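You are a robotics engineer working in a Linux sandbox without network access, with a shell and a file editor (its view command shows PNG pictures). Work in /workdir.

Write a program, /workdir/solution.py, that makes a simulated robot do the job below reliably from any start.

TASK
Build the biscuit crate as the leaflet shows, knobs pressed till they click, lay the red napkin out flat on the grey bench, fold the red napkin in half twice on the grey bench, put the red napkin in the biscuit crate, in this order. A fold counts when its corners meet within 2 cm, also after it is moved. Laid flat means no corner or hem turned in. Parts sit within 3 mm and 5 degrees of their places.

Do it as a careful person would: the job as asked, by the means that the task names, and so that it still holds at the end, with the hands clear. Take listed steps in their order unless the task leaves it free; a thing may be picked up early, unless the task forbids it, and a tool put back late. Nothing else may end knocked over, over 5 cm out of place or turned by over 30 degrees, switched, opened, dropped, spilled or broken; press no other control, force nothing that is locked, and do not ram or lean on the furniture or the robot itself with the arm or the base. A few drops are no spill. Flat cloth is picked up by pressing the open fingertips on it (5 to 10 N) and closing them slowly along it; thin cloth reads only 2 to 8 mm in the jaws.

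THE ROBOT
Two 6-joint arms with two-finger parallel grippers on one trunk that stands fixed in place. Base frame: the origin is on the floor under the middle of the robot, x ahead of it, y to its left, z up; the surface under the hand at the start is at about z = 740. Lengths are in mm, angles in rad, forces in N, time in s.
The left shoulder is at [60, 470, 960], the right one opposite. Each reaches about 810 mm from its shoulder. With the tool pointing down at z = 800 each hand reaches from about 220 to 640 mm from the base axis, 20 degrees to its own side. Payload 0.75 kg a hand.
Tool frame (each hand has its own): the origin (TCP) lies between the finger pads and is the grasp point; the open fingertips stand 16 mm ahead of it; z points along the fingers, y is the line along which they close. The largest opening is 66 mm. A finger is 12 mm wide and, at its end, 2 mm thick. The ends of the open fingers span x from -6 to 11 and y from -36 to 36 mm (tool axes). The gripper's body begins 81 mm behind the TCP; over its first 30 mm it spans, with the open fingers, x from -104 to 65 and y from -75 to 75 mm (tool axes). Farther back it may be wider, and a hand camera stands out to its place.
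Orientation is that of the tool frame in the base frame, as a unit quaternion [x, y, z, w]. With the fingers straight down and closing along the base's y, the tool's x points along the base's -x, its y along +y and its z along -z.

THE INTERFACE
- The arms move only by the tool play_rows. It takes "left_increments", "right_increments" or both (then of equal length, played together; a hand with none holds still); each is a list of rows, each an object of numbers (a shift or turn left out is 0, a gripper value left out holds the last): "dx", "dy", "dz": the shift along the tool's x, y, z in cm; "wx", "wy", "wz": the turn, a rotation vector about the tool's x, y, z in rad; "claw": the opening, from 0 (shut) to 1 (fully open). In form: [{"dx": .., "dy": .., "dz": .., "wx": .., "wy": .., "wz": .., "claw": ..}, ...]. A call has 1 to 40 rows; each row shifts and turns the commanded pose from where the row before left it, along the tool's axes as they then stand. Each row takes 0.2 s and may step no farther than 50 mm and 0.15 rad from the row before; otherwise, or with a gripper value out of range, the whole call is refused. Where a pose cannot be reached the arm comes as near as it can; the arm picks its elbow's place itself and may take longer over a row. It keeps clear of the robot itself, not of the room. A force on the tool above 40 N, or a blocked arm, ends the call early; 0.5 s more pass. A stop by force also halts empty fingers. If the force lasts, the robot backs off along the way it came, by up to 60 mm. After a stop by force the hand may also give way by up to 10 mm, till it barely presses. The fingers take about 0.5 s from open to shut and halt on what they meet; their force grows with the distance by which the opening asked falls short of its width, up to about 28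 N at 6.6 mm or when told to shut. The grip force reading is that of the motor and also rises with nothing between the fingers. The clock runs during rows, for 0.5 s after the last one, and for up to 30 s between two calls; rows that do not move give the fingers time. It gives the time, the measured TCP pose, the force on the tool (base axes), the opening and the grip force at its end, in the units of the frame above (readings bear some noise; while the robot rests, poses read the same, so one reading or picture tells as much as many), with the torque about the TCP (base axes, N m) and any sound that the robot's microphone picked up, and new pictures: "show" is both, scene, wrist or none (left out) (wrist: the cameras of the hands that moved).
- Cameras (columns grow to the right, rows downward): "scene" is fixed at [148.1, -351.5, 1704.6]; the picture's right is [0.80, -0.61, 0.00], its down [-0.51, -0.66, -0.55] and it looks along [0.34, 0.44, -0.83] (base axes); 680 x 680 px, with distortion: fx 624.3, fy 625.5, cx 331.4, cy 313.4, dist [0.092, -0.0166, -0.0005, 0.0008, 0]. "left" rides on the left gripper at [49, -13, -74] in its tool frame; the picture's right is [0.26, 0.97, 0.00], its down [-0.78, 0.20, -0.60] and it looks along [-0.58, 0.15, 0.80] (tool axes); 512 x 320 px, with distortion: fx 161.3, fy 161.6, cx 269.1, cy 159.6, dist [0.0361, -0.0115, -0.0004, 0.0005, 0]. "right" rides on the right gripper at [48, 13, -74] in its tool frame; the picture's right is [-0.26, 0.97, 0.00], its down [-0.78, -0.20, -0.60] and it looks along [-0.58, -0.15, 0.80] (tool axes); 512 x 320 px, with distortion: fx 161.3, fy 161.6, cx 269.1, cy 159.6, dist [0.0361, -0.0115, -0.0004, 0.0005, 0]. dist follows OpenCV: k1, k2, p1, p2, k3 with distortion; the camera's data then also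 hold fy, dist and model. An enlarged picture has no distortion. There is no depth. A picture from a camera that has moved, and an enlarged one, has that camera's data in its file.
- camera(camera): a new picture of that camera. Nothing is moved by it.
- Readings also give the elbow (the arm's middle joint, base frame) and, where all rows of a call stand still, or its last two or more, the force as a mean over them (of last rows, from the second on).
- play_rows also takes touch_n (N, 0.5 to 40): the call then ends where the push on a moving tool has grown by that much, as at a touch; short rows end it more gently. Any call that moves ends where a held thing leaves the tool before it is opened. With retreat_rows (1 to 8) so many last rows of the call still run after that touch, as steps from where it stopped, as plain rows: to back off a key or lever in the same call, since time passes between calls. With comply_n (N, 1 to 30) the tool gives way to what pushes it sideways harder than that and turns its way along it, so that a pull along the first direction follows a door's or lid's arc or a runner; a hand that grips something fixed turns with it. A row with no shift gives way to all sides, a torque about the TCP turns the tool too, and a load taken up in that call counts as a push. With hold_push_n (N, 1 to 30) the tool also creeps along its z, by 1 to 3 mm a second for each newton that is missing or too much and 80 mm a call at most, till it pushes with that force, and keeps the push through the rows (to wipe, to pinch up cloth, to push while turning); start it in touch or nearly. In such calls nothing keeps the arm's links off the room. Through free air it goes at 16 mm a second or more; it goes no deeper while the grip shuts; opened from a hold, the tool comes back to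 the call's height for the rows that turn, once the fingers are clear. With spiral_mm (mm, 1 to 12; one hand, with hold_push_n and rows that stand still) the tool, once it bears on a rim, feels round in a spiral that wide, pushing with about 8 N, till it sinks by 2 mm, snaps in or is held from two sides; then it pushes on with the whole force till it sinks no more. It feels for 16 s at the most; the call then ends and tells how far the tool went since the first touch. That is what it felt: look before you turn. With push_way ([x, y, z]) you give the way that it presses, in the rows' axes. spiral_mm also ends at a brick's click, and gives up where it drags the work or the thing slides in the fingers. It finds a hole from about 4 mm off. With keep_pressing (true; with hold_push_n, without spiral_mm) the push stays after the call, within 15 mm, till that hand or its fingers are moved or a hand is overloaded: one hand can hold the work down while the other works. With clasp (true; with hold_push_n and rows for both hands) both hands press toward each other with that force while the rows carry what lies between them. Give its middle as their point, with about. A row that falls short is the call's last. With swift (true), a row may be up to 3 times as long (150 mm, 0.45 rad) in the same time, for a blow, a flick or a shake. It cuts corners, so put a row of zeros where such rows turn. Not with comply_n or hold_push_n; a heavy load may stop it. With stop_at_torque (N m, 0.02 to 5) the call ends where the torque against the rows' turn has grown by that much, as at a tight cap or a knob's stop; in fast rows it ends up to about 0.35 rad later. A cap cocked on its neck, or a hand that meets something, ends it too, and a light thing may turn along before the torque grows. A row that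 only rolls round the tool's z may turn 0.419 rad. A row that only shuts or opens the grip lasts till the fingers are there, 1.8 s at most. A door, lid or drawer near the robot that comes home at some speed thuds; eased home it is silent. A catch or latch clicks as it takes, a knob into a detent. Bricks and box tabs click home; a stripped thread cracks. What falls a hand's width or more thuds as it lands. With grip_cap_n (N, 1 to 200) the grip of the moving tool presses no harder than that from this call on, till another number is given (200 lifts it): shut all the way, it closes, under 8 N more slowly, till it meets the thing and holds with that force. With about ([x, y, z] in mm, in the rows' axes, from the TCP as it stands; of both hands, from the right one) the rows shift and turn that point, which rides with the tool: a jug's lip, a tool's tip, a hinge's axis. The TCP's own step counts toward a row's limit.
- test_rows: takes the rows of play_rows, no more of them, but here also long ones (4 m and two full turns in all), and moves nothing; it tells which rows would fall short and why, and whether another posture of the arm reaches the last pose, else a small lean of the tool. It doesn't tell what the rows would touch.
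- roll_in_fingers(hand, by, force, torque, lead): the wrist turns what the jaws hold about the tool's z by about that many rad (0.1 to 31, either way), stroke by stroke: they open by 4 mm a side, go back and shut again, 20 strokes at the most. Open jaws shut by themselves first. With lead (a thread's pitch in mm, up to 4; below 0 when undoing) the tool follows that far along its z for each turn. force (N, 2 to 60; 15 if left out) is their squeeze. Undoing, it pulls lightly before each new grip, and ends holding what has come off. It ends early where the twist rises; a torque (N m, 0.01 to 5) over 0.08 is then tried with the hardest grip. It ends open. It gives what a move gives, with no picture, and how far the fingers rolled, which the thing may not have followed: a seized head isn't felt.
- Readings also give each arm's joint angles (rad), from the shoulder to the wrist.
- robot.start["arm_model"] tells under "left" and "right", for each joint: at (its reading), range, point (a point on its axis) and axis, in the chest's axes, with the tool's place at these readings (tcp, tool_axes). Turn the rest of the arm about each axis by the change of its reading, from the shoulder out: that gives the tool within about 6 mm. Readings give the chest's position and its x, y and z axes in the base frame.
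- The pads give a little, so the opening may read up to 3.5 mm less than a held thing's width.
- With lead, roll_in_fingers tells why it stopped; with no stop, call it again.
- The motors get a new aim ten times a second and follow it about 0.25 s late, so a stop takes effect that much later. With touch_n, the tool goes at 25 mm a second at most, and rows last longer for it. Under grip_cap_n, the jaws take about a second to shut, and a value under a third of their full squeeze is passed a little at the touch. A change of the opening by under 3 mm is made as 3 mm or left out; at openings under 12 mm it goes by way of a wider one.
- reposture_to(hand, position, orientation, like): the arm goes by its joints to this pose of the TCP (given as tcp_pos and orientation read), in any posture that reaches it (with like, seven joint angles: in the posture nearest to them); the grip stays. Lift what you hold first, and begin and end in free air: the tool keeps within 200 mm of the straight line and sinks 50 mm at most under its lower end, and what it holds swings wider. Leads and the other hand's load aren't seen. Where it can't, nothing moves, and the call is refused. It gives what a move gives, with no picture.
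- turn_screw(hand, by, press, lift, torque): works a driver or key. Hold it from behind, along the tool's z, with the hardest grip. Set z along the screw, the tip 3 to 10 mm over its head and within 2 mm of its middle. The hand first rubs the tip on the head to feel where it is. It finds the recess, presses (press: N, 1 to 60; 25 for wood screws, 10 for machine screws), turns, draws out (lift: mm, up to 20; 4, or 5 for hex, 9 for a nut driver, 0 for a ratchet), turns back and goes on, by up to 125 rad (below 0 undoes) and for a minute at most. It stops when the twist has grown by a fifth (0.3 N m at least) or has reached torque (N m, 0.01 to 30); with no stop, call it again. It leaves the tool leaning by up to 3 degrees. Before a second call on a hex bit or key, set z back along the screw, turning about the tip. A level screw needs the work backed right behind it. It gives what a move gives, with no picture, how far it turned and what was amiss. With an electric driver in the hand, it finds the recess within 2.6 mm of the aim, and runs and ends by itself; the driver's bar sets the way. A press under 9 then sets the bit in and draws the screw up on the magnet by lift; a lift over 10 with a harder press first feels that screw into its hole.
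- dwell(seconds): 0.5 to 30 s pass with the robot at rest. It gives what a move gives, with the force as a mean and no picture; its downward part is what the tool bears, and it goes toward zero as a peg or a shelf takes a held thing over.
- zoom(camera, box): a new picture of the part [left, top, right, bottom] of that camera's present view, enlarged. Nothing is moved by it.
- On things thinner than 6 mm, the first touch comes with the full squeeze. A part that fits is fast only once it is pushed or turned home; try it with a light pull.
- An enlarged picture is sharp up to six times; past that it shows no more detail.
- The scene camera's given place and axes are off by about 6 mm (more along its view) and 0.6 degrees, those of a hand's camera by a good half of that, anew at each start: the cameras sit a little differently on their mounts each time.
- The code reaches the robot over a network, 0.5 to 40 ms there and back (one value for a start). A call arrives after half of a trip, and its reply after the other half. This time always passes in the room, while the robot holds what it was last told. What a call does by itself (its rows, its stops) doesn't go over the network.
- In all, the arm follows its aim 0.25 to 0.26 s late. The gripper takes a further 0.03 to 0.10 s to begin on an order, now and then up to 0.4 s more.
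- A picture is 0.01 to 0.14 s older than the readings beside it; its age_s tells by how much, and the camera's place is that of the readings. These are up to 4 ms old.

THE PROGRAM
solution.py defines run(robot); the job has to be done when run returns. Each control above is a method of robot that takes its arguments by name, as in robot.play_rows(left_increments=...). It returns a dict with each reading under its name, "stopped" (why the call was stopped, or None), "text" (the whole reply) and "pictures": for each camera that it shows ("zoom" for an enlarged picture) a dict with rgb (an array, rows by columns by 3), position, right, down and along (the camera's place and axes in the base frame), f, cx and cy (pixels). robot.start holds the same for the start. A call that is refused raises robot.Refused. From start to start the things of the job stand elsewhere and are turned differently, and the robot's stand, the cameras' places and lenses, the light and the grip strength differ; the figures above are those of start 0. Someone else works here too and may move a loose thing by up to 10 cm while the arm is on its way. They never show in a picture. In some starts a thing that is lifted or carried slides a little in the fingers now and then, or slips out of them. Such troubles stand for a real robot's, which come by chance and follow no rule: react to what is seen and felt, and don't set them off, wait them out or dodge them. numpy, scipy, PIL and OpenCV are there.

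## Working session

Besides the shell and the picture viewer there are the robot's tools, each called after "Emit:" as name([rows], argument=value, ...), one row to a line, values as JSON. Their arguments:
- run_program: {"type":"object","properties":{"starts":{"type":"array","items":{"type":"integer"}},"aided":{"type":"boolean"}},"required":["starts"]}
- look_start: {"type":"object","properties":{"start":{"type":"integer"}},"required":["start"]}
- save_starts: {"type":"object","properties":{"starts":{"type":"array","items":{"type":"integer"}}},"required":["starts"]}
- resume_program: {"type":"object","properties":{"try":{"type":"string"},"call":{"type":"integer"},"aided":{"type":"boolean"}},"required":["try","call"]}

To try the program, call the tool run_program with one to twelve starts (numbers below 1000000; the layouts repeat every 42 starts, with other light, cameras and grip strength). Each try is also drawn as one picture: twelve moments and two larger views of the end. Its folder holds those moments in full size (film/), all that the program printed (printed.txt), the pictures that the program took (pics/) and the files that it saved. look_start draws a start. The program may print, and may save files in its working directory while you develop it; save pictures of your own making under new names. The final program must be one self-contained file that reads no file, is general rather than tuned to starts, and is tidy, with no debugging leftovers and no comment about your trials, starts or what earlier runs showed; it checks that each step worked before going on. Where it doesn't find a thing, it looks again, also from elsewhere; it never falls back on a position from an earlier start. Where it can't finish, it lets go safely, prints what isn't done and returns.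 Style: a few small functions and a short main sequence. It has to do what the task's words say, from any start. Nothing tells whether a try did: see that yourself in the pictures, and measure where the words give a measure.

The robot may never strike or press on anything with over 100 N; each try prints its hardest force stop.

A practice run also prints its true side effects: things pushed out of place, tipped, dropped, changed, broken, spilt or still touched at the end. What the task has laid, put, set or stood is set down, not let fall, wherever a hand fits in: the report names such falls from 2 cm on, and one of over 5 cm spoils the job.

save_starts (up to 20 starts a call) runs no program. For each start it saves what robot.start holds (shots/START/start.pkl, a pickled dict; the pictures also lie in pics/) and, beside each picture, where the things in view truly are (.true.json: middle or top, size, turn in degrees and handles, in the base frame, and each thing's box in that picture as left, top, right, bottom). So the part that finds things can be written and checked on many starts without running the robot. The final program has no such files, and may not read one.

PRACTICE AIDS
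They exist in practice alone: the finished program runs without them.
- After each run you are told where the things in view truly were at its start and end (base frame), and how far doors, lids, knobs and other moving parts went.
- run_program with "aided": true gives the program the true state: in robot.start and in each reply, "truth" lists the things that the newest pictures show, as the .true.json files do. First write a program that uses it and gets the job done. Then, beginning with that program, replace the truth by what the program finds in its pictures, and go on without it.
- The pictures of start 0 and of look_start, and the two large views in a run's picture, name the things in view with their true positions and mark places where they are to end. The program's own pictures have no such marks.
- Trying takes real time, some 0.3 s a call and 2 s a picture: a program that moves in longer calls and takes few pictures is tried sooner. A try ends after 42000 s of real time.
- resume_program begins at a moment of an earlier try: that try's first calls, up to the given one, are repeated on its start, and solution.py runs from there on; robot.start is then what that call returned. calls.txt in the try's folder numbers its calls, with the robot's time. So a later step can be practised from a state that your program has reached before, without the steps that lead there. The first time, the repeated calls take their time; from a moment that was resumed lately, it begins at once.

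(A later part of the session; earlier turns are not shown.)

```bash
cd /workdir; cat lib/a_geom.py lib/c_eye.py lib/g_arm.py lib/h_cell.py
```

```text
import itertools

import cv2
import numpy as np
from scipy import ndimage
from scipy.linalg import block_diag
from scipy.optimize import least_squares
from scipy.spatial import ConvexHull
from scipy.spatial.transform import Rotation

BENCH = 740.0          # height of the bench top
TIP = 16.0             # the fingertips stand this far ahead of the TCP
OPENING = 66.0
X, Y, Z = np.eye(3)


class Failed(Exception):
    """A step did not work."""


# ---------------------------------------------------------------- geometry

def unit(v):
    v = np.asarray(v, float)
    return v / (np.linalg.norm(v, axis=-1, keepdims=True) + 1e-12)


def rotation(vector):
    return cv2.Rodrigues(np.asarray(vector, float))[0]


def turn(axis, degrees):
    return rotation(unit(axis) * np.radians(degrees))


def frame(p=(0, 0, 0), R=None):
    T = np.eye(4)
    T[:3, 3] = p
    if R is not None:
        T[:3, :3] = R
    return T


def inv(T):
    return frame(-T[:3, :3].T @ T[:3, 3], T[:3, :3].T)


def apply(T, points):
    return np.asarray(points, float) @ T[:3, :3].T + T[:3, 3]


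def shifted(T, by):
    return frame(T[:3, 3] + by, T[:3, :3])


def nudged(T, step):
    """T shifted by step[:3] and turned about its own origin by step[3:], both in base axes."""
    return frame(T[:3, 3] + step[:3], rotation(step[3:]) @ T[:3, :3])


def gap(A, B):
    """The step with which nudged() takes A to B."""
    return np.r_[B[:3, 3] - A[:3, 3], Rotation.from_matrix(B[:3, :3] @ A[:3, :3].T).as_rotvec()]


def heading(v):
    return float(np.degrees(np.arctan2(v[1], v[0])))


def wrap(degrees, period=360.0):
    return (degrees + period / 2) % period - period / 2


def level(degrees):
    return turn(Z, degrees)[:, 0]


def pointing_down(yaw=0.0, lean=0.0, toward=0.0):
    """Tool axes with the fingers down, turned by yaw, then leaning so that they point toward a heading."""
    return turn(np.cross(level(toward), Z), lean) @ turn(Z, yaw) @ np.diag([-1.0, 1.0, -1.0])


# ---------------------------------------------------------------- cameras

def ramp(values, low, high):
    return np.clip((values - low) / (high - low), 0, 1)


class Picture:
    """A picture and the pose of its camera (eye: x to the right, y down, z along the view)."""

    def __init__(self, data, white=(1.0, 1.0, 1.0)):
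        self.rgb, self.white = np.asarray(data["rgb"]), white
        self.f, self.centre = float(data["f"]), np.array([data["cx"], data["cy"]], float)
        axes = np.column_stack([data["right"], data["down"], data["along"]])
        self.eye = frame(data["position"], Rotation.from_matrix(axes).as_matrix())
        self.size = np.array(self.rgb.shape[1::-1])
        self.smooth = cv2.GaussianBlur(self.rgb.astype(np.float32), (0, 0), 0.8)
        logs = np.log(self.smooth / np.float32(white) + 4)
        self.redness, self.warmth = logs[..., 0] - logs[..., 1], logs[..., 0] - logs[..., 2]
        self.known = {}

    def likeness(self, colour):
        """For each pixel, from 0 to 1, how much it looks like a part of this colour."""
        if colour not in self.known:
            red, warm, light = self.redness, self.warmth, self.smooth.max(2)
            self.known[colour] = {
                "red": lambda: ramp(red, 0.35, 0.6) * ramp(warm - red, 0.35, 0.2),
                "pink": lambda: ramp(red, 0.06, 0.14) * ramp(warm - red, 0.3, 0.2),
                "green": lambda: ramp(-red, 0.12, 0.3),
                "wood": lambda: ramp(warm, 0.12, 0.28) * ramp(red, 0.45, 0.33) * ramp(red, -0.05, 0.0),
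                "cream": lambda: ramp(warm, 0.04, 0.12) * ramp(warm, 0.5, 0.32) * ramp(red, 0.17, 0.09) * ramp(red, -0.1, -0.04),
                "brown": lambda: ramp(red, 0.17, 0.28) * ramp(red, 0.75, 0.6) * ramp(warm - red, 0.03, 0.1),
                "robot": lambda: ramp(light, 70, 45) * ramp(np.abs(warm) + np.abs(red), 0.3, 0.15),
            }[colour]().astype(np.float32)
        return self.known[colour]

    def project(self, points, eye):
        local = apply(inv(eye), points)
        return self.centre + self.f * local[..., :2] / np.maximum(local[..., 2:], 1.0)

    def rays(self, pixels, eye):
        flat = (np.asarray(pixels, float) - self.centre) / self.f
        return unit(np.concatenate([flat, np.ones_like(flat[..., :1])], -1)) @ eye[:3, :3].T

    def on_level(self, pixels, eye, height):
        """Where the rays through the pixels meet a level plane."""
        rays = self.rays(pixels, eye)
        return eye[:3, 3] + rays * ((height - eye[2, 3]) / np.minimum(rays[..., 2:], -1e-3))

    def bench_colour(self):
        """The colour cast, taken from the grey bench."""
        grid = np.mgrid[:self.size[0]:4, :self.size[1]:4].reshape(2, -1).T
        spots, at = self.on_level(grid, self.eye, BENCH), (grid[:, 1], grid[:, 0])
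        grey = (np.abs(self.redness[at]) < 0.15) & (np.abs(self.warmth[at] - 0.05) < 0.25) & (self.smooth[at].min(1) > 75)
        on_bench = grey & np.all(np.abs(spots[:, :2] - [620, 50]) < [330, 520], axis=1)
        colours = self.smooth[at][on_bench if on_bench.sum() > 100 else grey]
        return np.median(colours / colours[:, 1:2], axis=0)


class Camera:
    """One of the three cameras; it takes enlarged pictures, which have no distortion."""

    def __init__(self, robot, name):
        data = robot.start["pictures"][name]
        self.robot, self.name, self.dist = robot, name, data.get("dist", [0, 0])
        self.first = Picture(data)
        self.white = self.first.bench_colour()

    def shoot(self, box=None):
        box = (0, 0, *self.first.size) if box is None else box
        return Picture(self.robot.zoom(camera=self.name, box=[int(v) for v in box])["pictures"]["zoom"], self.white)

    def box_round(self, points, eye, margin=0.15):
        """The box in the camera's view, of the view's own shape, that holds the points."""
        local, size = apply(inv(eye), points), self.first.size
        flat = local[:, :2] / np.maximum(local[:, 2:], 1.0)
        r2 = np.minimum((flat ** 2).sum(1, keepdims=True), 4)
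        pixels = self.first.centre + self.first.f * flat * (1 + self.dist[0] * r2 + self.dist[1] * r2 ** 2)
        pixels = np.clip(pixels, 0, size)
        half = np.clip((np.ptp(pixels, axis=0) / size).max() * (1 + 2 * margin), 1 / 6.5, 1) * size / 2
        middle = np.clip((pixels.min(0) + pixels.max(0)) / 2, half, size - half)
        return np.r_[middle - half, middle + half].round()


# ---------------------------------------------------------------- arms

UPPER, FOREARM, HAND, ELBOW_OFFSET = 305.85, 300.0, 199.8, 0.196
FLANGE = np.array([[0.0, 0, 1], [0, 1, 0], [-1, 0, 0]])
LIMITS = np.array([[-2.9, 2.9], [-1.7, 1.19], [0.5, 2.9], [-2.9, 2.9], [-1.65, 2.05], [-2.9, 2.9]])
EASY = np.array([0, 0, 0, 0, 1.0, 0])
STIFFNESS = np.array([200, 200, 200, 60, 60, 60]) * 1e3      # N mm / rad
HAND_BOXES = (((-26, 26), (-79, 79), (-98, -70)), ((20, 69), (-35, 35), (-95, -64)),      # the hand's body in tool axes, with a margin
              ((-122, -22), (-28, 28), (-140, -88)), ((-45, 45), (-45, 45), (-250, -98)))
HAND_CORNERS = np.vstack([block(*box) for box in HAND_BOXES])


def links(q):
    """Elbow, wrist and tool pose at the joint angles q, from the shoulder."""
    waist = rotation(q[0] * Z)
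    fore = waist @ rotation((q[1] + q[2] - np.pi / 2) * Y) @ rotation(q[3] * X)
    R = fore @ rotation(q[4] * Y) @ rotation(q[5] * X) @ FLANGE
    elbow = UPPER * waist @ [np.sin(q[1] + ELBOW_OFFSET), 0, np.cos(q[1] + ELBOW_OFFSET)]
    wrist = elbow + FOREARM * fore[:, 0]
    return elbow, wrist, frame(wrist + HAND * R[:, 2], R)


def angles(T, near):
    """Joint angles for a tool pose (from the shoulder), the wrist's as near as can be to `near`."""
    w = T[:3, 3] - HAND * T[:3, 2]
    span = np.linalg.norm(w)
    bend = np.arccos(np.clip((span ** 2 - UPPER ** 2 - FOREARM ** 2) / (2 * UPPER * FOREARM), -1, 1))
    q = [np.arctan2(w[1], w[0]),
         np.arccos(w[2] / span) - np.arctan2(FOREARM * np.sin(bend), UPPER + FOREARM * np.cos(bend)) - ELBOW_OFFSET,
         bend + ELBOW_OFFSET]
    rest = (rotation(q[0] * Z) @ rotation((q[1] + q[2] - np.pi / 2) * Y)).T @ T[:3, :3] @ FLANGE.T
    a, b, c = np.arctan2(rest[1, 0], -rest[2, 0]), np.arccos(np.clip(rest[0, 0], -1, 1)), np.arctan2(rest[0, 1], rest[0, 2])
    wrists = [near[3:] + wrap(np.array(v) - near[3:], 2 * np.pi) for v in ((a, b, c), (a + np.pi, -b, c + np.pi))]
    return np.r_[q, min(wrists, key=lambda v: np.abs(v - near[3:]) @ [1, 1, 0.3])]


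def lags(q):
    """How far friction and weight hold each joint back while its reading rises, and while it falls."""
    lifting = 0.65 + 0.004 * np.hypot(*links(q)[1][:2])
    return np.radians([[-0.12, 0.25, 0.0, -0.15, -0.25, -0.15], [0.12, lifting, 0.7, 0.15, 0.25, 0.15]])


def line(start, *stops, step=25.0):
    """Poses along straight lines from the start through the stops."""
    path = [start]
    for T in stops:
        A, d = path[-1], gap(path[-1], T)
        n = int(np.ceil(max(np.linalg.norm(d[:3]) / step, np.linalg.norm(d[3:]) / min(0.1, step / 150), 0.5)))
        path += [nudged(A, d * (i + 1) / n) for i in range(n)]
    return path[1:]


class Arm:
    """One arm. pose is where the tool truly is, goal where it was last sent, aim what the motors were told for that."""

    def __init__(self, robot, side):
        self.robot, self.side, self.camera = robot, side, Camera(robot, side)
        self.signs = np.array([-1, 1, 1, -1, 1, -1]) if side == "left" else np.ones(6)
        self.shoulder = np.add(robot.start["chest position"], robot.start["arm_model"][side]["point"][1])
        self.errors = np.zeros(15)       # of the joints' zeros, of the shoulder's place, and of the camera's mount
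        self.sightings, self.clicks = [], 0
        self.read(robot.start)
        self.goal, self.q, self.aim, self.way = self.pose, self.joints, self.told(self.joints), np.ones(6)
        self.at, self.trim = self.joints, np.zeros(6)
        self.wall = 618.0                # the room's left wall lies beyond this
        self.mount = inv(self.aim) @ self.camera.first.eye

    def read(self, reply):
        get = lambda name: np.array(reply[f"{self.side}_{name}"], float)
        told = frame(get("tcp_pos") - self.shoulder, Rotation.from_quat(get("orientation")).as_matrix())
        self.joints = angles(told, np.delete(get("joint angles"), 2) * self.signs)
        self.width, self.force = float(get("width")), get("wrist_force")
        self.stopped = reply["stopped"]
        self.clicks += any(line.startswith("heard") and ("snap" in line or "click" in line) for line in reply["text"].splitlines())
        self.torque = get("torque")

    @property
    def pose(self):
        return self.forward(self.joints, self.errors)

    def told(self, q):
        return shifted(links(q)[2], self.shoulder)

    def forward(self, q, errors):
        return shifted(links(q + errors[:6])[2], self.shoulder + errors[6:9])

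    def posture(self, T, near=EASY):
        """The joint readings at which the tool truly is at T; None where it is out of reach."""
        q = angles(shifted(T, -self.shoulder - self.errors[6:9]), near) - self.errors[:6]
        clear = (HAND_CORNERS @ T[1, :3]).max() + T[1, 3] < self.wall
        return q if clear and np.all(q > LIMITS[:, 0]) and np.all(q < LIMITS[:, 1]) else None

    def postures(self, path, q):
        """The joint readings along a path that begins next to q; None where the arm cannot follow it."""
        found = [q]
        for T in path:
            found.append(self.posture(T, found[-1]))
            if found[-1] is None or np.abs(found[-1] - found[-2]).max() > 0.6:
                return None
        return found[1:]

    # the camera on the hand

    def joints_of(self, picture):
        return angles(shifted(picture.eye @ inv(self.mount), -self.shoulder), self.joints)

    def eye(self, q, errors=None):
        errors = self.errors if errors is None else errors
        return self.forward(q, errors) @ nudged(self.mount, errors[9:])

    def learn(self, q, eye):
        """Takes in where the camera was found to be at these joint readings, and works out the arm's errors anew."""
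        noise = eye.doubt + np.diag(np.repeat([0.3, 0.001], 3)) ** 2
        self.sightings.append((q, eye.T, np.linalg.cholesky(np.linalg.inv(noise)).T))
        usual = np.r_[np.radians([1, 0.7, 0.7, 3, 3, 3]), 5, 5, 3, 4, 4, 4, np.radians([0.35] * 3)]
        misses = lambda x: np.concatenate([x] + [w @ gap(self.eye(q, x * usual), T) for q, T, w in self.sightings])
        self.errors = least_squares(misses, self.errors / usual, loss="soft_l1", f_scale=3).x * usual

    # moving

    def aim_for(self, q, lead=True):
        """What to tell the motors for these readings."""
        if lead:
            moves = np.abs(q - self.at) > 0.0015
            self.way, self.at = np.where(moves, np.sign(q - self.at), self.way), np.where(moves, q, self.at)
        self.q = q
        return self.told(q - np.where(self.way > 0, *lags(q)) + self.trim)

    def aims(self, path, lead):
        postures = self.postures(path, self.q)
        if postures is None:
            raise Failed(f"the {self.side} arm cannot reach {path[-1][:3, 3].round()}")
        return [self.aim] + [self.aim_for(q, lead) for q in postures]

    def took(self, reply, path, aims, exact):
        """Notes a reply. After a stop, or a push that the robot made by itself, the aim is about where the tool is."""
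        self.read(reply)
        self.goal, self.aim = path[-1], aims[-1]
        if self.stopped or not exact:
            self.goal, self.q, self.aim, self.trim = self.pose, self.joints, self.told(self.joints - lags(self.joints).mean(0)), np.zeros(6)
        self.at = np.where(np.abs(self.joints - self.at) > 0.009, self.joints, self.at)

    def play(self, path, width=None, lead=True, **options):
        return play({self: path}, width, lead, **options)

    def move(self, *stops, step=25.0, rest=0, **options):
        path = line(self.goal, *stops, step=step)
        return self.play(path + path[-1:] * rest, **options)

    def grip(self, width, rows=3, **options):
        self.play([self.goal] * rows, width, **options)

    def settle(self):
        """Reads the arm anew, and from now on allows for what its joints have fallen short by."""
        self.read(self.robot.dwell(seconds=0.5))
        self.trim += 0.5 * np.clip(self.q - self.joints, -0.008, 0.008)

    def relax(self, rows=2):
        """Stops pushing on whatever the tool touches."""
        self.play(line(self.goal, self.pose, step=6) + [self.pose] * rows, lead=False)

    def leaning(self, force):
        """The aim at which the tool, which rests on something, pushes on it with this force."""
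        slopes = np.array([gap(links(self.q)[2], links(self.q + 1e-4 * d)[2])[:3] / 1e-4 for d in np.eye(6)])
        self.trim = slopes @ force / STIFFNESS
        return self.aim_for(self.q, False)

    def lean_on(self, force):
        aims = [self.aim] + line(self.aim, self.leaning(force), step=2.5)
        return send({self: [self.goal]}, {self: aims + aims[-1:]})

    def rise(self, height, **options):
        self.move(shifted(self.goal, max(height - self.goal[2, 3], 0) * Z), **options)

    def off_wall(self, T, q):
        """A pose next to T with room for the hand to turn, and its posture; None if T has that room."""
        short = max(T[1, 3], (T[:3, 3] - HAND * T[:3, 2])[1]) + 135 - self.wall
        postures = self.postures(line(T, shifted(T, -short * Y)), q) if short > 0 else None
        return postures and (shifted(T, -short * Y), postures[-1])

    def swing(self, T, q=None):
        """Goes to T by the joints, through free air."""
        q = self.posture(T) if q is None else q
        if q is None:
            raise Failed(f"the {self.side} arm cannot reach {T[:3, 3].round()}")
        leaving, coming = self.off_wall(self.goal, self.q), self.off_wall(T, q)
        if leaving:
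            self.move(leaving[0])
        self.reposture(*(coming or (T, q)))
        if coming:
            self.move(T)

    def reposture(self, T, q, splits=2):
        """One move by the joints, or several where the robot finds no way at once."""
        self.trim = np.zeros(6)
        aim = self.aim_for(q)
        try:
            self.took(self.robot.reposture_to(
                hand=self.side, position=aim[:3, 3].tolist(), orientation=Rotation.from_matrix(aim[:3, :3]).as_quat().tolist(),
                like=np.insert(q * self.signs, 2, 0).tolist()), [T], [aim], True)
        except self.robot.Refused:
            log('   REFUSED swing', self.side, self.joints, q)
            if not splits:
                raise Failed(f"the {self.side} arm finds no way to {T[:3, 3].round()}")
            self.at, middle = self.joints, (self.joints + q) / 2 - [0, 0.12, 0, 0, 0, 0]
            self.reposture(self.forward(middle, self.errors), middle, splits - 1)
            self.reposture(T, q, splits - 1)


def play(paths, width=None, lead=True, **options):
    """Plays a path for one arm, or equally long ones for both. True if it ran to its end."""
    return send(paths, {arm: arm.aims(path, lead) for arm, path in paths.items()}, width, **options)


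def send(paths, aims, width=None, **options):
    count = len(next(iter(aims.values()))) - 1
    rows = {arm: [] for arm in paths}
    for i, opening in enumerate(np.broadcast_to(width, count)):
        steps = {arm: gap(poses[i], poses[i + 1]) for arm, poses in aims.items()}
        parts = int(max(max(np.linalg.norm(d[:3]) / 48, np.linalg.norm(d[3:]) / 0.145) for d in steps.values())) + 1
        for (arm, d), k in itertools.product(steps.items(), range(parts)):
            axes = nudged(aims[arm][i], d * k / parts)[:3, :3]
            row = dict(zip(("dx", "dy", "dz", "wx", "wy", "wz"), (np.r_[d[:3] @ axes / 10, d[3:] @ axes] / parts).tolist()))
            rows[arm].append(row if opening is None else dict(row, claw=float(opening) / OPENING))
    first = next(iter(paths))
    for i in range(0, len(rows[first]), 40):
        reply = first.robot.play_rows(**{arm.side + "_increments": rows[arm][i:i + 40] for arm in paths}, **options)
        if reply["stopped"]:
            break
    for arm, path in paths.items():
        arm.took(reply, path, aims[arm], "hold_push_n" not in options)
    return not reply["stopped"]


# ---------------------------------------------------------------- looking

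CLOSE = (3, 1.5, 0.8, 0.6)               # how far (mm) the rounds of a fit look for an edge
NEAR = (8, 5) + CLOSE
FAR = (30, 20, 12) + NEAR


class Cell:
    """The robot, and what is known of the things on the bench."""

    def __init__(self, robot):
        self.robot = robot
        self.arms = self.left, self.right = Arm(robot, "left"), Arm(robot, "right")
        self.scene = Camera(robot, "scene")
        self.scene_eye = self.scene.first.eye
        self.things, self.base, self.rack = [], None, None
        self.watcher = self.right        # the arm whose camera is on the crate
        self.chance = np.random.default_rng(0)     # varies the way of a renewed attempt
        self.built = {}                  # the parts on the base, each with its place in the base's frame

    def place_crate(self, T):
        self.base.T = T
        for part, place in self.built.items():
            part.T = T @ place

    def views(self, regions, arms=(), scene=True, trust=1.0):
        """Enlarged pictures of each region (a set of points), each with a Guess of its camera."""
        views = []
        if scene:
            eye = Guess(self.scene_eye, None, 0.3 * trust, 0.02 * trust)
            views += [(self.scene.shoot(self.scene.box_round(points, eye.T)), eye) for points in regions]
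        for arm in arms:
            pictures = [arm.camera.shoot(arm.camera.box_round(points, arm.eye(arm.joints))) for points in regions]
            eye = Guess(arm.eye(arm.joints_of(pictures[len(pictures) // 2])), None, trust, 0.15 * trust)
            views += [(picture, eye) for picture in pictures]
        return views

    def fit(self, views, things, reaches=NEAR):
        fit(views, things, [t for t in self.things if t not in things], reaches)


def aimed(arm, target, distance, bearing, elevation, roll=0.0, off=25.0):
    """The tool pose from which the hand's camera sees the target clear of the fingers."""
    sight = -(np.cos(np.radians(elevation)) * level(bearing) + np.sin(np.radians(elevation)) * Z)
    right = unit(np.cross(Z, sight))
    axes = np.column_stack([right, np.cross(sight, right), sight]) @ turn(Z, roll) @ turn(X, -off)
    return frame(target - distance * sight, axes) @ inv(arm.mount)


def park(*arms):
    for arm in arms:
        T = frame([250, 470 if arm.side == "left" else -450, 1020], pointing_down())
        if not np.allclose(arm.goal, T):
            arm.swing(T)


def calibrate(cell, arm, base):
    """Finds the errors of an arm's readings by looking at the crate's base from several sides."""
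    side = 1 if arm.side == "left" else -1
    for distance, turned, elevation, roll in ((300, 0, 55, 0), (260, 35, 65, 50), (300, -30, 45, -40), (240, 20, 80, -50),
                                              (360, 30, 40, 10), (260, -15, 60, 60), (330, 0, 70, 0)):
        target = base.T[:3, 3] + 30 * Z
        T = aimed(arm, target, distance, heading(arm.shoulder - target) + side * turned, elevation, side * roll)
        if arm.posture(T) is None:
            continue
        arm.swing(T)
        arm.grip(OPENING, 1)
        base.expect(base.T)
        picture = arm.camera.shoot()
        eye = Guess(arm.eye(arm.joints_of(picture)), None, 10, 4)
        cell.fit([(picture, eye)], [base], (30,) + FAR)
        pictures = [arm.camera.shoot(arm.camera.box_round(apply(base.T, block(xs, ys, [0, 80])), eye.T, 0))
                    for xs in ((-140, -40), (40, 140)) for ys in ((-140, -40), (40, 140))]
        cell.fit([(picture, eye) for picture in pictures], [base], CLOSE)
        log('cal', arm.side, base.matched, base.seen, gap(eye.prior, eye.T)[:3], np.degrees(gap(eye.prior, eye.T)[3:]))
        if base.share > 0.45:
            arm.learn(arm.joints_of(pictures[2]), eye)
    log('errors', np.degrees(arm.errors[:6]), arm.errors[6:12])
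```

```bash
cd /workdir; cat lib/l_napkin.py lib/m_hold.py
```

```text
# ---------------------------------------------------------------- seeing the napkin

SIDE, CHECK, STRIPE = 327.0, 38.5, 12.0  # the napkin's side, and the pitch and width of its pale stripes
DOT = 1.5                                # mm to a pixel of the map
MAP = np.stack(np.meshgrid(np.arange(190, 730, DOT), np.arange(-700, 380, DOT), [BENCH + 1]), -1)[:, :, 0]


def weave(u, v):
    """The dye at a point, measured from the napkin's white corner: 0 is white or off the napkin, 1 is red."""
    inside = (np.minimum(u, v) > 0) & (np.maximum(u, v) < SIDE)
    return np.float32(inside * (0.5 * (u % CHECK > STRIPE) + 0.5 * (v % CHECK > STRIPE)))


def disc(radius):
    return cv2.getStructuringElement(cv2.MORPH_ELLIPSE, (2 * int(radius / DOT) + 1,) * 2)


def sample(chart, points):
    """The values of a map at a sheet of points."""
    return cv2.remap(np.float32(chart), np.float32((points[..., :2] - MAP[0, 0, :2]) / DOT), None, cv2.INTER_LINEAR)


def patch(T, half):
    """A square sheet of points round the origin of T, one for each pixel."""
    span = np.arange(-int(half / DOT), int(half / DOT) + 1) * DOT
    return apply(T, np.stack(np.meshgrid(span, span, [0]), -1)[:, :, 0])


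def unlike(dye, free, pattern, weights):
    """For each place of a pattern on a map, how much they differ where the view is free, and how much of the view is free."""
    over = lambda chart, kernel: cv2.filter2D(np.float32(chart), -1, np.float32(kernel), borderType=cv2.BORDER_CONSTANT)
    seen = np.maximum(over(free, weights), 1e-3)
    squares = over(free * dye ** 2, weights) - 2 * over(free * dye, weights * pattern) + over(free, weights * pattern ** 2)
    return np.sqrt(np.maximum(squares, 0) / seen), seen / weights.sum()


class Look:
    """The bench as it would look from straight above: its dye, where the view is free, and where the napkin is."""

    def __init__(self, cell, picture, eye):
        at = np.float32(picture.project(MAP, eye) - 0.5)
        flat = lambda image: cv2.remap(np.float32(image), at, None, cv2.INTER_LINEAR)
        hidden = (paint(cell.things, lambda p: picture.project(p, eye), eye, tuple(picture.size)) >= 0) | (picture.likeness("robot") > 0.5)
        self.free = flat(~ndimage.binary_dilation(ndimage.binary_opening(hidden, iterations=2), iterations=3)) > 0.99
        self.dye = flat(picture.likeness("pink") + picture.likeness("red")) * self.free / 2
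        cloth = (self.dye > 0.25) & (cv2.dilate(np.uint8(self.dye > 0.75), disc(14)) > 0)
        labels = ndimage.label(cv2.morphologyEx(np.uint8(cloth), cv2.MORPH_CLOSE, disc(9)))[0]
        self.mask = ndimage.binary_fill_holes(labels == 1 + np.argmax(np.bincount(labels.ravel(), minlength=2)[1:]))
        self.points = MAP[self.mask]
        self.area = len(self.points) * DOT ** 2
        self.picture, self.eye = picture, eye

    def outline(self):
        pixels = max(cv2.findContours(np.uint8(self.mask), cv2.RETR_EXTERNAL, cv2.CHAIN_APPROX_NONE)[0], key=len)[:, 0]
        return ndimage.gaussian_filter1d(MAP[pixels[:, 1], pixels[:, 0]], 2, axis=0, mode="wrap")

    def corners(self):
        """The napkin's own corners that lie open on the bench, the clearest first: how unlike the pattern each is,
        its pose (x and y along its hems), and its number in the round of four."""
        window = ndimage.find_objects(cv2.dilate(np.uint8(self.mask), disc(45)))[0]
        trials = []
        for number, angle in itertools.product(range(4), range(0, 360, 4)):
            local = patch(frame(R=turn(Z, -angle)), 58)
            depth = local[..., :2].min(-1)
            weights = (depth > -13) * ramp(np.linalg.norm(local, axis=-1), 58, 30)
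            uv = (local - [SIDE / 2, SIDE / 2, 0]) @ turn(Z, 90 * number).T + SIDE / 2
            pattern = cv2.GaussianBlur(weave(uv[..., 0], uv[..., 1]), (0, 0), 1.2)
            differs, seen = unlike(self.dye[window], self.free[window], pattern, weights)
            trials.append(np.where(seen > 0.85, differs, 1))
        least, which = np.min(trials, axis=0), np.argmin(trials, axis=0)
        best = (least < 0.2) & (least == ndimage.minimum_filter(least, int(60 / DOT)))
        found = [(float(d), frame(p, turn(Z, 4 * (k % 90))), k // 90) for d, p, k in zip(least[best], MAP[window][best], which[best])]
        return sorted(found, key=lambda corner: corner[0])

    def squares(self):
        """The middles of the whole red squares."""
        _, _, stats, middles = cv2.connectedComponentsWithStats(np.uint8(self.mask & (self.dye > 0.75)), connectivity=4)
        share = stats[:, 4] * (DOT / (CHECK - STRIPE)) ** 2
        return MAP[0, 0, :2] + DOT * middles[(share > 0.55) & (share < 1.45)]

    def edge(self, point, inward):
        """Where the napkin begins along a line through a point; None if it does not begin near there."""
        steps = np.arange(-36, 37.0)
        line_up = apply(frame(point, turn(Z, inward)), np.stack(np.meshgrid(steps, np.arange(-13, 14), [0]), -1)[:, :, 0])
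        cloth = (2 * (sample(self.dye, line_up).mean(0) > 0.2) - 1) * (sample(self.free, line_up).mean(0) > 0.5)
        at = np.argmin(np.cumsum(cloth))
        if 8 <= at < len(steps) - 9 and cloth[at - 8:at].mean() < -0.5 < 0.5 < cloth[at + 1:at + 9].mean():
            return point + (steps[at] + 0.5) * level(inward)

    def box(self):
        """The four corners of the napkin as it lies: near right, far right, far left, near left."""
        points = np.c_[cv2.boxPoints(cv2.minAreaRect(np.float32(self.points[:, :2]))), [BENCH + 1] * 4]
        points = points[[np.argmax(points @ level(wrap(heading(points[1] - points[0]), 90) + a)) for a in (-135, -45, 45, 135)]]
        corners = points.copy()
        for i, side in itertools.product(range(4), (-1, 1)):
            along, across = (unit(points[(i + k) % 4] - points[i]) for k in (side, -side))
            found = self.edge(points[i] + 30 * along + 8 * across, heading(across))
            corners[i] += 0 if found is None else (found - points[i]) @ across * across
        return corners


def grid_of(places):
    """Numbers the middles of red squares by row and column, from 0. Also gives the grid's two steps."""
    steps = (places[:, None] - places).reshape(-1, 2) @ [1, 1j]
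    axes = turn(Z, np.degrees(np.angle((steps[np.abs(np.abs(steps) - CHECK) < 5] ** 4).sum())) / 4)[:2, :2]
    checks = places @ axes / CHECK
    numbers = np.round(checks - np.angle(np.exp(2j * np.pi * checks).sum(0)) / (2 * np.pi))
    return numbers - numbers.min(0), CHECK * axes.T


def lies_flat(look):
    """Whether all the napkin's squares are to be seen, in their rows, and no corner or hem is missing round them."""
    places = look.squares()
    log('   squares', len(places), 'area', look.area / SIDE ** 2)
    if len(places) != 64:
        return False
    numbers, steps = grid_of(places)
    bends = places - numbers @ steps
    uv = np.stack(np.meshgrid(*[np.arange(-9, SIDE + 9, DOT)] * 2, indexing="ij"), -1)
    pattern, seen = weave(uv[..., 0], uv[..., 1]), []
    for flips in itertools.product((0, 1), repeat=2):
        checks = (uv - (CHECK + STRIPE) / 2) / CHECK
        checks = np.where(flips, 7 - checks, checks)
        weights = np.exp(-2.5 * np.linalg.norm(checks[..., None, :] - numbers, axis=-1))
        seen.append(sample(look.dye, checks @ steps + weights @ bends / weights.sum(-1, keepdims=True)))
    dye = min(seen, key=lambda chart: np.abs(chart - pattern).mean())
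    missing = cv2.distanceTransform(np.uint8((dye < 0.15) & (cv2.blur(pattern, (3, 3)) > 0.2)), cv2.DIST_L2, 5).max() * DOT
    log('   flat: ripple', float(np.ptp(bends, axis=0).max()), 'missing', float(missing), numbers.max(0))
    return numbers.max() == 7 and np.ptp(bends, axis=0).max() < 20 and missing < 6.5


def look_with(cell, arm, middle, half):
    """A look at a square of the bench with a hand's camera, or with the scene camera."""
    picture, eye = cell.views([np.r_[middle[:2], BENCH] + block([-half, half], [-half, half], [0])], [arm] if arm else [], not arm)[0]
    look = Look(cell, picture, eye.T)
    draw_look(look, middle, half)
    return look


def look_down(cell, arms=None, middle=(460, -100), half=360):
    """Takes the hands out of the way and looks at the napkin with the scene camera."""
    park(*(cell.arms if arms is None else arms))
    return look_with(cell, None, np.array(middle, float), half)


# ---------------------------------------------------------------- holding the napkin
# A stance is a tool pose as six numbers that can be blended: the place of the fingertips,
# the hand's lean (a level rotation vector) and its turn about the upright (degrees).

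TIPS = frame([3.75, 0, TIP])             # the middle of the fingers' ends, in the tool's frame
HOVER = BENCH + 115
DEPTH = 30.0                             # how much of the napkin's edge a hand takes


def posed(stance):
    return frame(stance[:3], rotation([*stance[3:5], 0]) @ pointing_down(stance[5])) @ inv(TIPS)


def within_roll(arm, point, yaw, limit=180):
    """The turn about the upright as the wrist has to reach it, with the hand at a point."""
    waist = heading(point - arm.shoulder)
    return waist + np.clip(wrap(yaw - waist), -limit, limit)


def stance_of(arm):
    axes, point = arm.goal[:3, :3], (arm.goal @ TIPS)[:3, 3]
    lean = unit(np.cross(-Z, axes[:, 2])) * np.arccos(np.clip(-axes[2, 2], -1, 1))
    return np.r_[point, lean[:2], within_roll(arm, point, heading(-rotation(-lean) @ axes[:, 0]))]


def moved(arm, by):
    return stance_of(arm) + np.r_[by, 0, 0, 0]


def eased(arm, stance):
    """The stance with the hand leaning back toward its shoulder as far as the arm needs."""
    def effort(tilt):
        q = arm.posture(posed(stance + tilt * back))
        return np.inf if q is None else strain(q) + 3 * tilt ** 2
    back = np.r_[0, 0, 0, np.cross(level(heading(stance[:3] - arm.shoulder)), Z)]
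    return stance + min(np.arange(0, 1.4, 0.06), key=effort) * back


def holding(arm, point, inward, lean=(0, 0)):
    """A stance with the fingertips at a point and the inner finger toward a heading."""
    return eased(arm, np.r_[point, lean, within_roll(arm, np.array(point), inward - 90 * arm.inner, 150)])


def glide(routes, step=14.0, rest=1, width=None, **options):
    """Takes one or both hands through their stances, in step with each other."""
    paths = {arm: [stance_of(arm)] for arm in routes}
    for stops in zip(*routes.values()):
        changes = [np.abs(stop - path[-1]) for stop, path in zip(stops, paths.values())]
        count = 1 + int(max(max(np.linalg.norm(d[:3]) / step, np.hypot(*d[3:5]) / 0.08, d[5] / 6) for d in changes))
        for stop, path in zip(stops, paths.values()):
            path += list(np.linspace(path[-1], stop, count + 1)[1:])
    return play({arm: [posed(s) for s in path[1:] + path[-1:] * rest] for arm, path in paths.items()}, width, **options)


def bear(arms, force):
    """Has the fingertips, which rest on something, press on it with this force."""
    aims = {}
    for arm in arms:
        start, arm.goal = arm.aim, shifted(arm.goal, (arm.pose[2, 3] - arm.goal[2, 3]) * Z)
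        arm.aims([arm.goal], False)
        step = gap(start, arm.leaning(-force * Z))
        aims[arm] = [nudged(start, k * step) for k in (0, 0.25, 0.5, 0.75, 1, 1)]
    send({arm: [arm.goal] for arm in arms}, aims)


def touch_down(stances, width, force):
    glide({arm: [stance + [0, 0, 12, 0, 0, 0]] for arm, stance in stances.items()}, width=width)
    for arm in stances:
        arm.settle()
    glide({arm: [stance - [0, 0, 5, 0, 0, 0]] for arm, stance in stances.items()}, step=3)
    bear(stances, force)


def lift_off(arms, height, width=None):
    for arm in arms:
        arm.trim = np.zeros(6)
    play({arm: [shifted(arm.goal, k ** 1.6 * height * Z) for k in np.linspace(0.2, 1, 6)] for arm in arms}, width)


def footing(cell, arm, spot, inward, opening, inners=(1, -1)):
    """The easiest way to set both fingertips on the bench round a spot, in line with a heading:
    its cost, the stance, and which finger is ahead."""
    hand, room_over, ways = hand_points(opening), cell.room_over, [(np.inf, None, 0)]
    for inner, lean in itertools.product(inners, np.arange(-0.72, 0.73, 0.08)):
        stance = np.r_[spot[:2], BENCH + 2 + 5 * abs(lean), lean * level(inward)[:2], within_roll(arm, spot, inward - 90 * inner)]
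        cost = 4 * lean ** 2 + column(arm, posed(stance), HOVER)[0]
        if cost < ways[-1][0] and room_over(apply(posed(stance), hand[hand[:, 2] < -5])) > 8:
            ways.append((cost, stance, inner))
    return ways[-1]


def shut_along(ways, opening):
    """Shuts the fingers of each hand while the hand goes along a heading, so that the finger ahead stays where it is."""
    shut = np.array([0.25, 0.5, 0.75, 1, 1, 1, 1])
    paths = {arm: [shifted(arm.goal, k * opening / 2 * level(way)) for k in shut] for arm, way in ways.items()}
    if not play(paths, np.where(opening * (1 - shut) < 14, 0, opening * (1 - shut)), False, grip_cap_n=40):
        play({arm: [arm.goal] * 2 for arm in ways}, 0, False)


def scoop(cell, hems, depth=DEPTH, inners=None):
    """Takes the napkin by a place on its edge for each hand (given with the heading into the cloth): one finger pins it,
    the other slides in from the bench and pushes the edge up against the first. Unless all hands hold, all let go."""
    def plan(arm, point, inners):
        inward = hems[arm][1]
        cost, stance, arm.inner = footing(cell, arm, point + (depth / 2 - 7) * level(inward), inward, depth + 16, inners)
        log('  plan', arm.side, cost, stance, arm.inner)
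        if stance is None:
            raise Failed(f"the napkin is out of the {arm.side} arm's reach")
        return stance

    stances = {arm: plan(arm, hems[arm][0], [inners[arm]] if inners else (1, -1)) for arm in hems}
    for arm, stance in stances.items():
        swing_over(arm, posed(stance), HOVER)
    glide({arm: [stance + [0, 0, 55, 0, 0, 0]] for arm, stance in stances.items()}, 20, 2, OPENING)
    edges = {arm: look_with(cell, arm, hem[0], 60).edge(*hem) for arm, hem in hems.items()}
    log('  edges', *hems.values(), *edges.values())
    if all(edge is not None for edge in edges.values()):
        touch_down({arm: plan(arm, edge, [arm.inner]) for arm, edge in edges.items()}, depth + 16, 3)
        peek(hems, 'press')
        shut_along({arm: inward for arm, (_, inward) in hems.items()}, depth + 16)
        w = [arm.width for arm in hems]
        lift_off(hems, 16, 0)
        log('  SCOOPED', depth, w, [arm.width for arm in hems]); peek(hems, 'up')
        if all(arm.width > 1 for arm in hems):
            return True
        let_go(*hems)
    back_off(hems)
    return False


def has_cloth(arms):
    return all(arm.width > 0.5 for arm in arms)


def back_off(arms):
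    glide({arm: [eased(arm, moved(arm, max(HOVER - 15 - stance_of(arm)[2], 0) * Z))] for arm in arms}, 20, 0)


def let_go(*arms, height=9):
    """Lowers what the hands hold to the bench, and opens them away from the cloth."""
    glide({arm: [moved(arm, (BENCH + height - stance_of(arm)[2]) * Z)] for arm in arms}, 8)
    outward = {arm: -arm.inner * level(stance_of(arm)[5] + 90) for arm in arms}
    glide({arm: [eased(arm, moved(arm, 12 * outward[arm]))] for arm in arms}, 4, 2, 40)
    glide({arm: [eased(arm, moved(arm, 30 * outward[arm] + 15 * Z))] for arm in arms}, 8, 0)
    back_off(arms)


def slide(cell, arm, spot, by):
    """Sets the shut fingertips on a spot of the napkin and draws it over the bench."""
    _, stance, arm.inner = footing(cell, arm, spot, heading(spot - arm.shoulder) + 90, 0)
    swing_over(arm, posed(stance), HOVER)
    touch_down({arm: stance + [0, 0, 2, 0, 0, 0]}, 0, 1.5)
    glide({arm: [moved(arm, by)]}, 4)
    lift_off([arm], HOVER - BENCH - 15)
```

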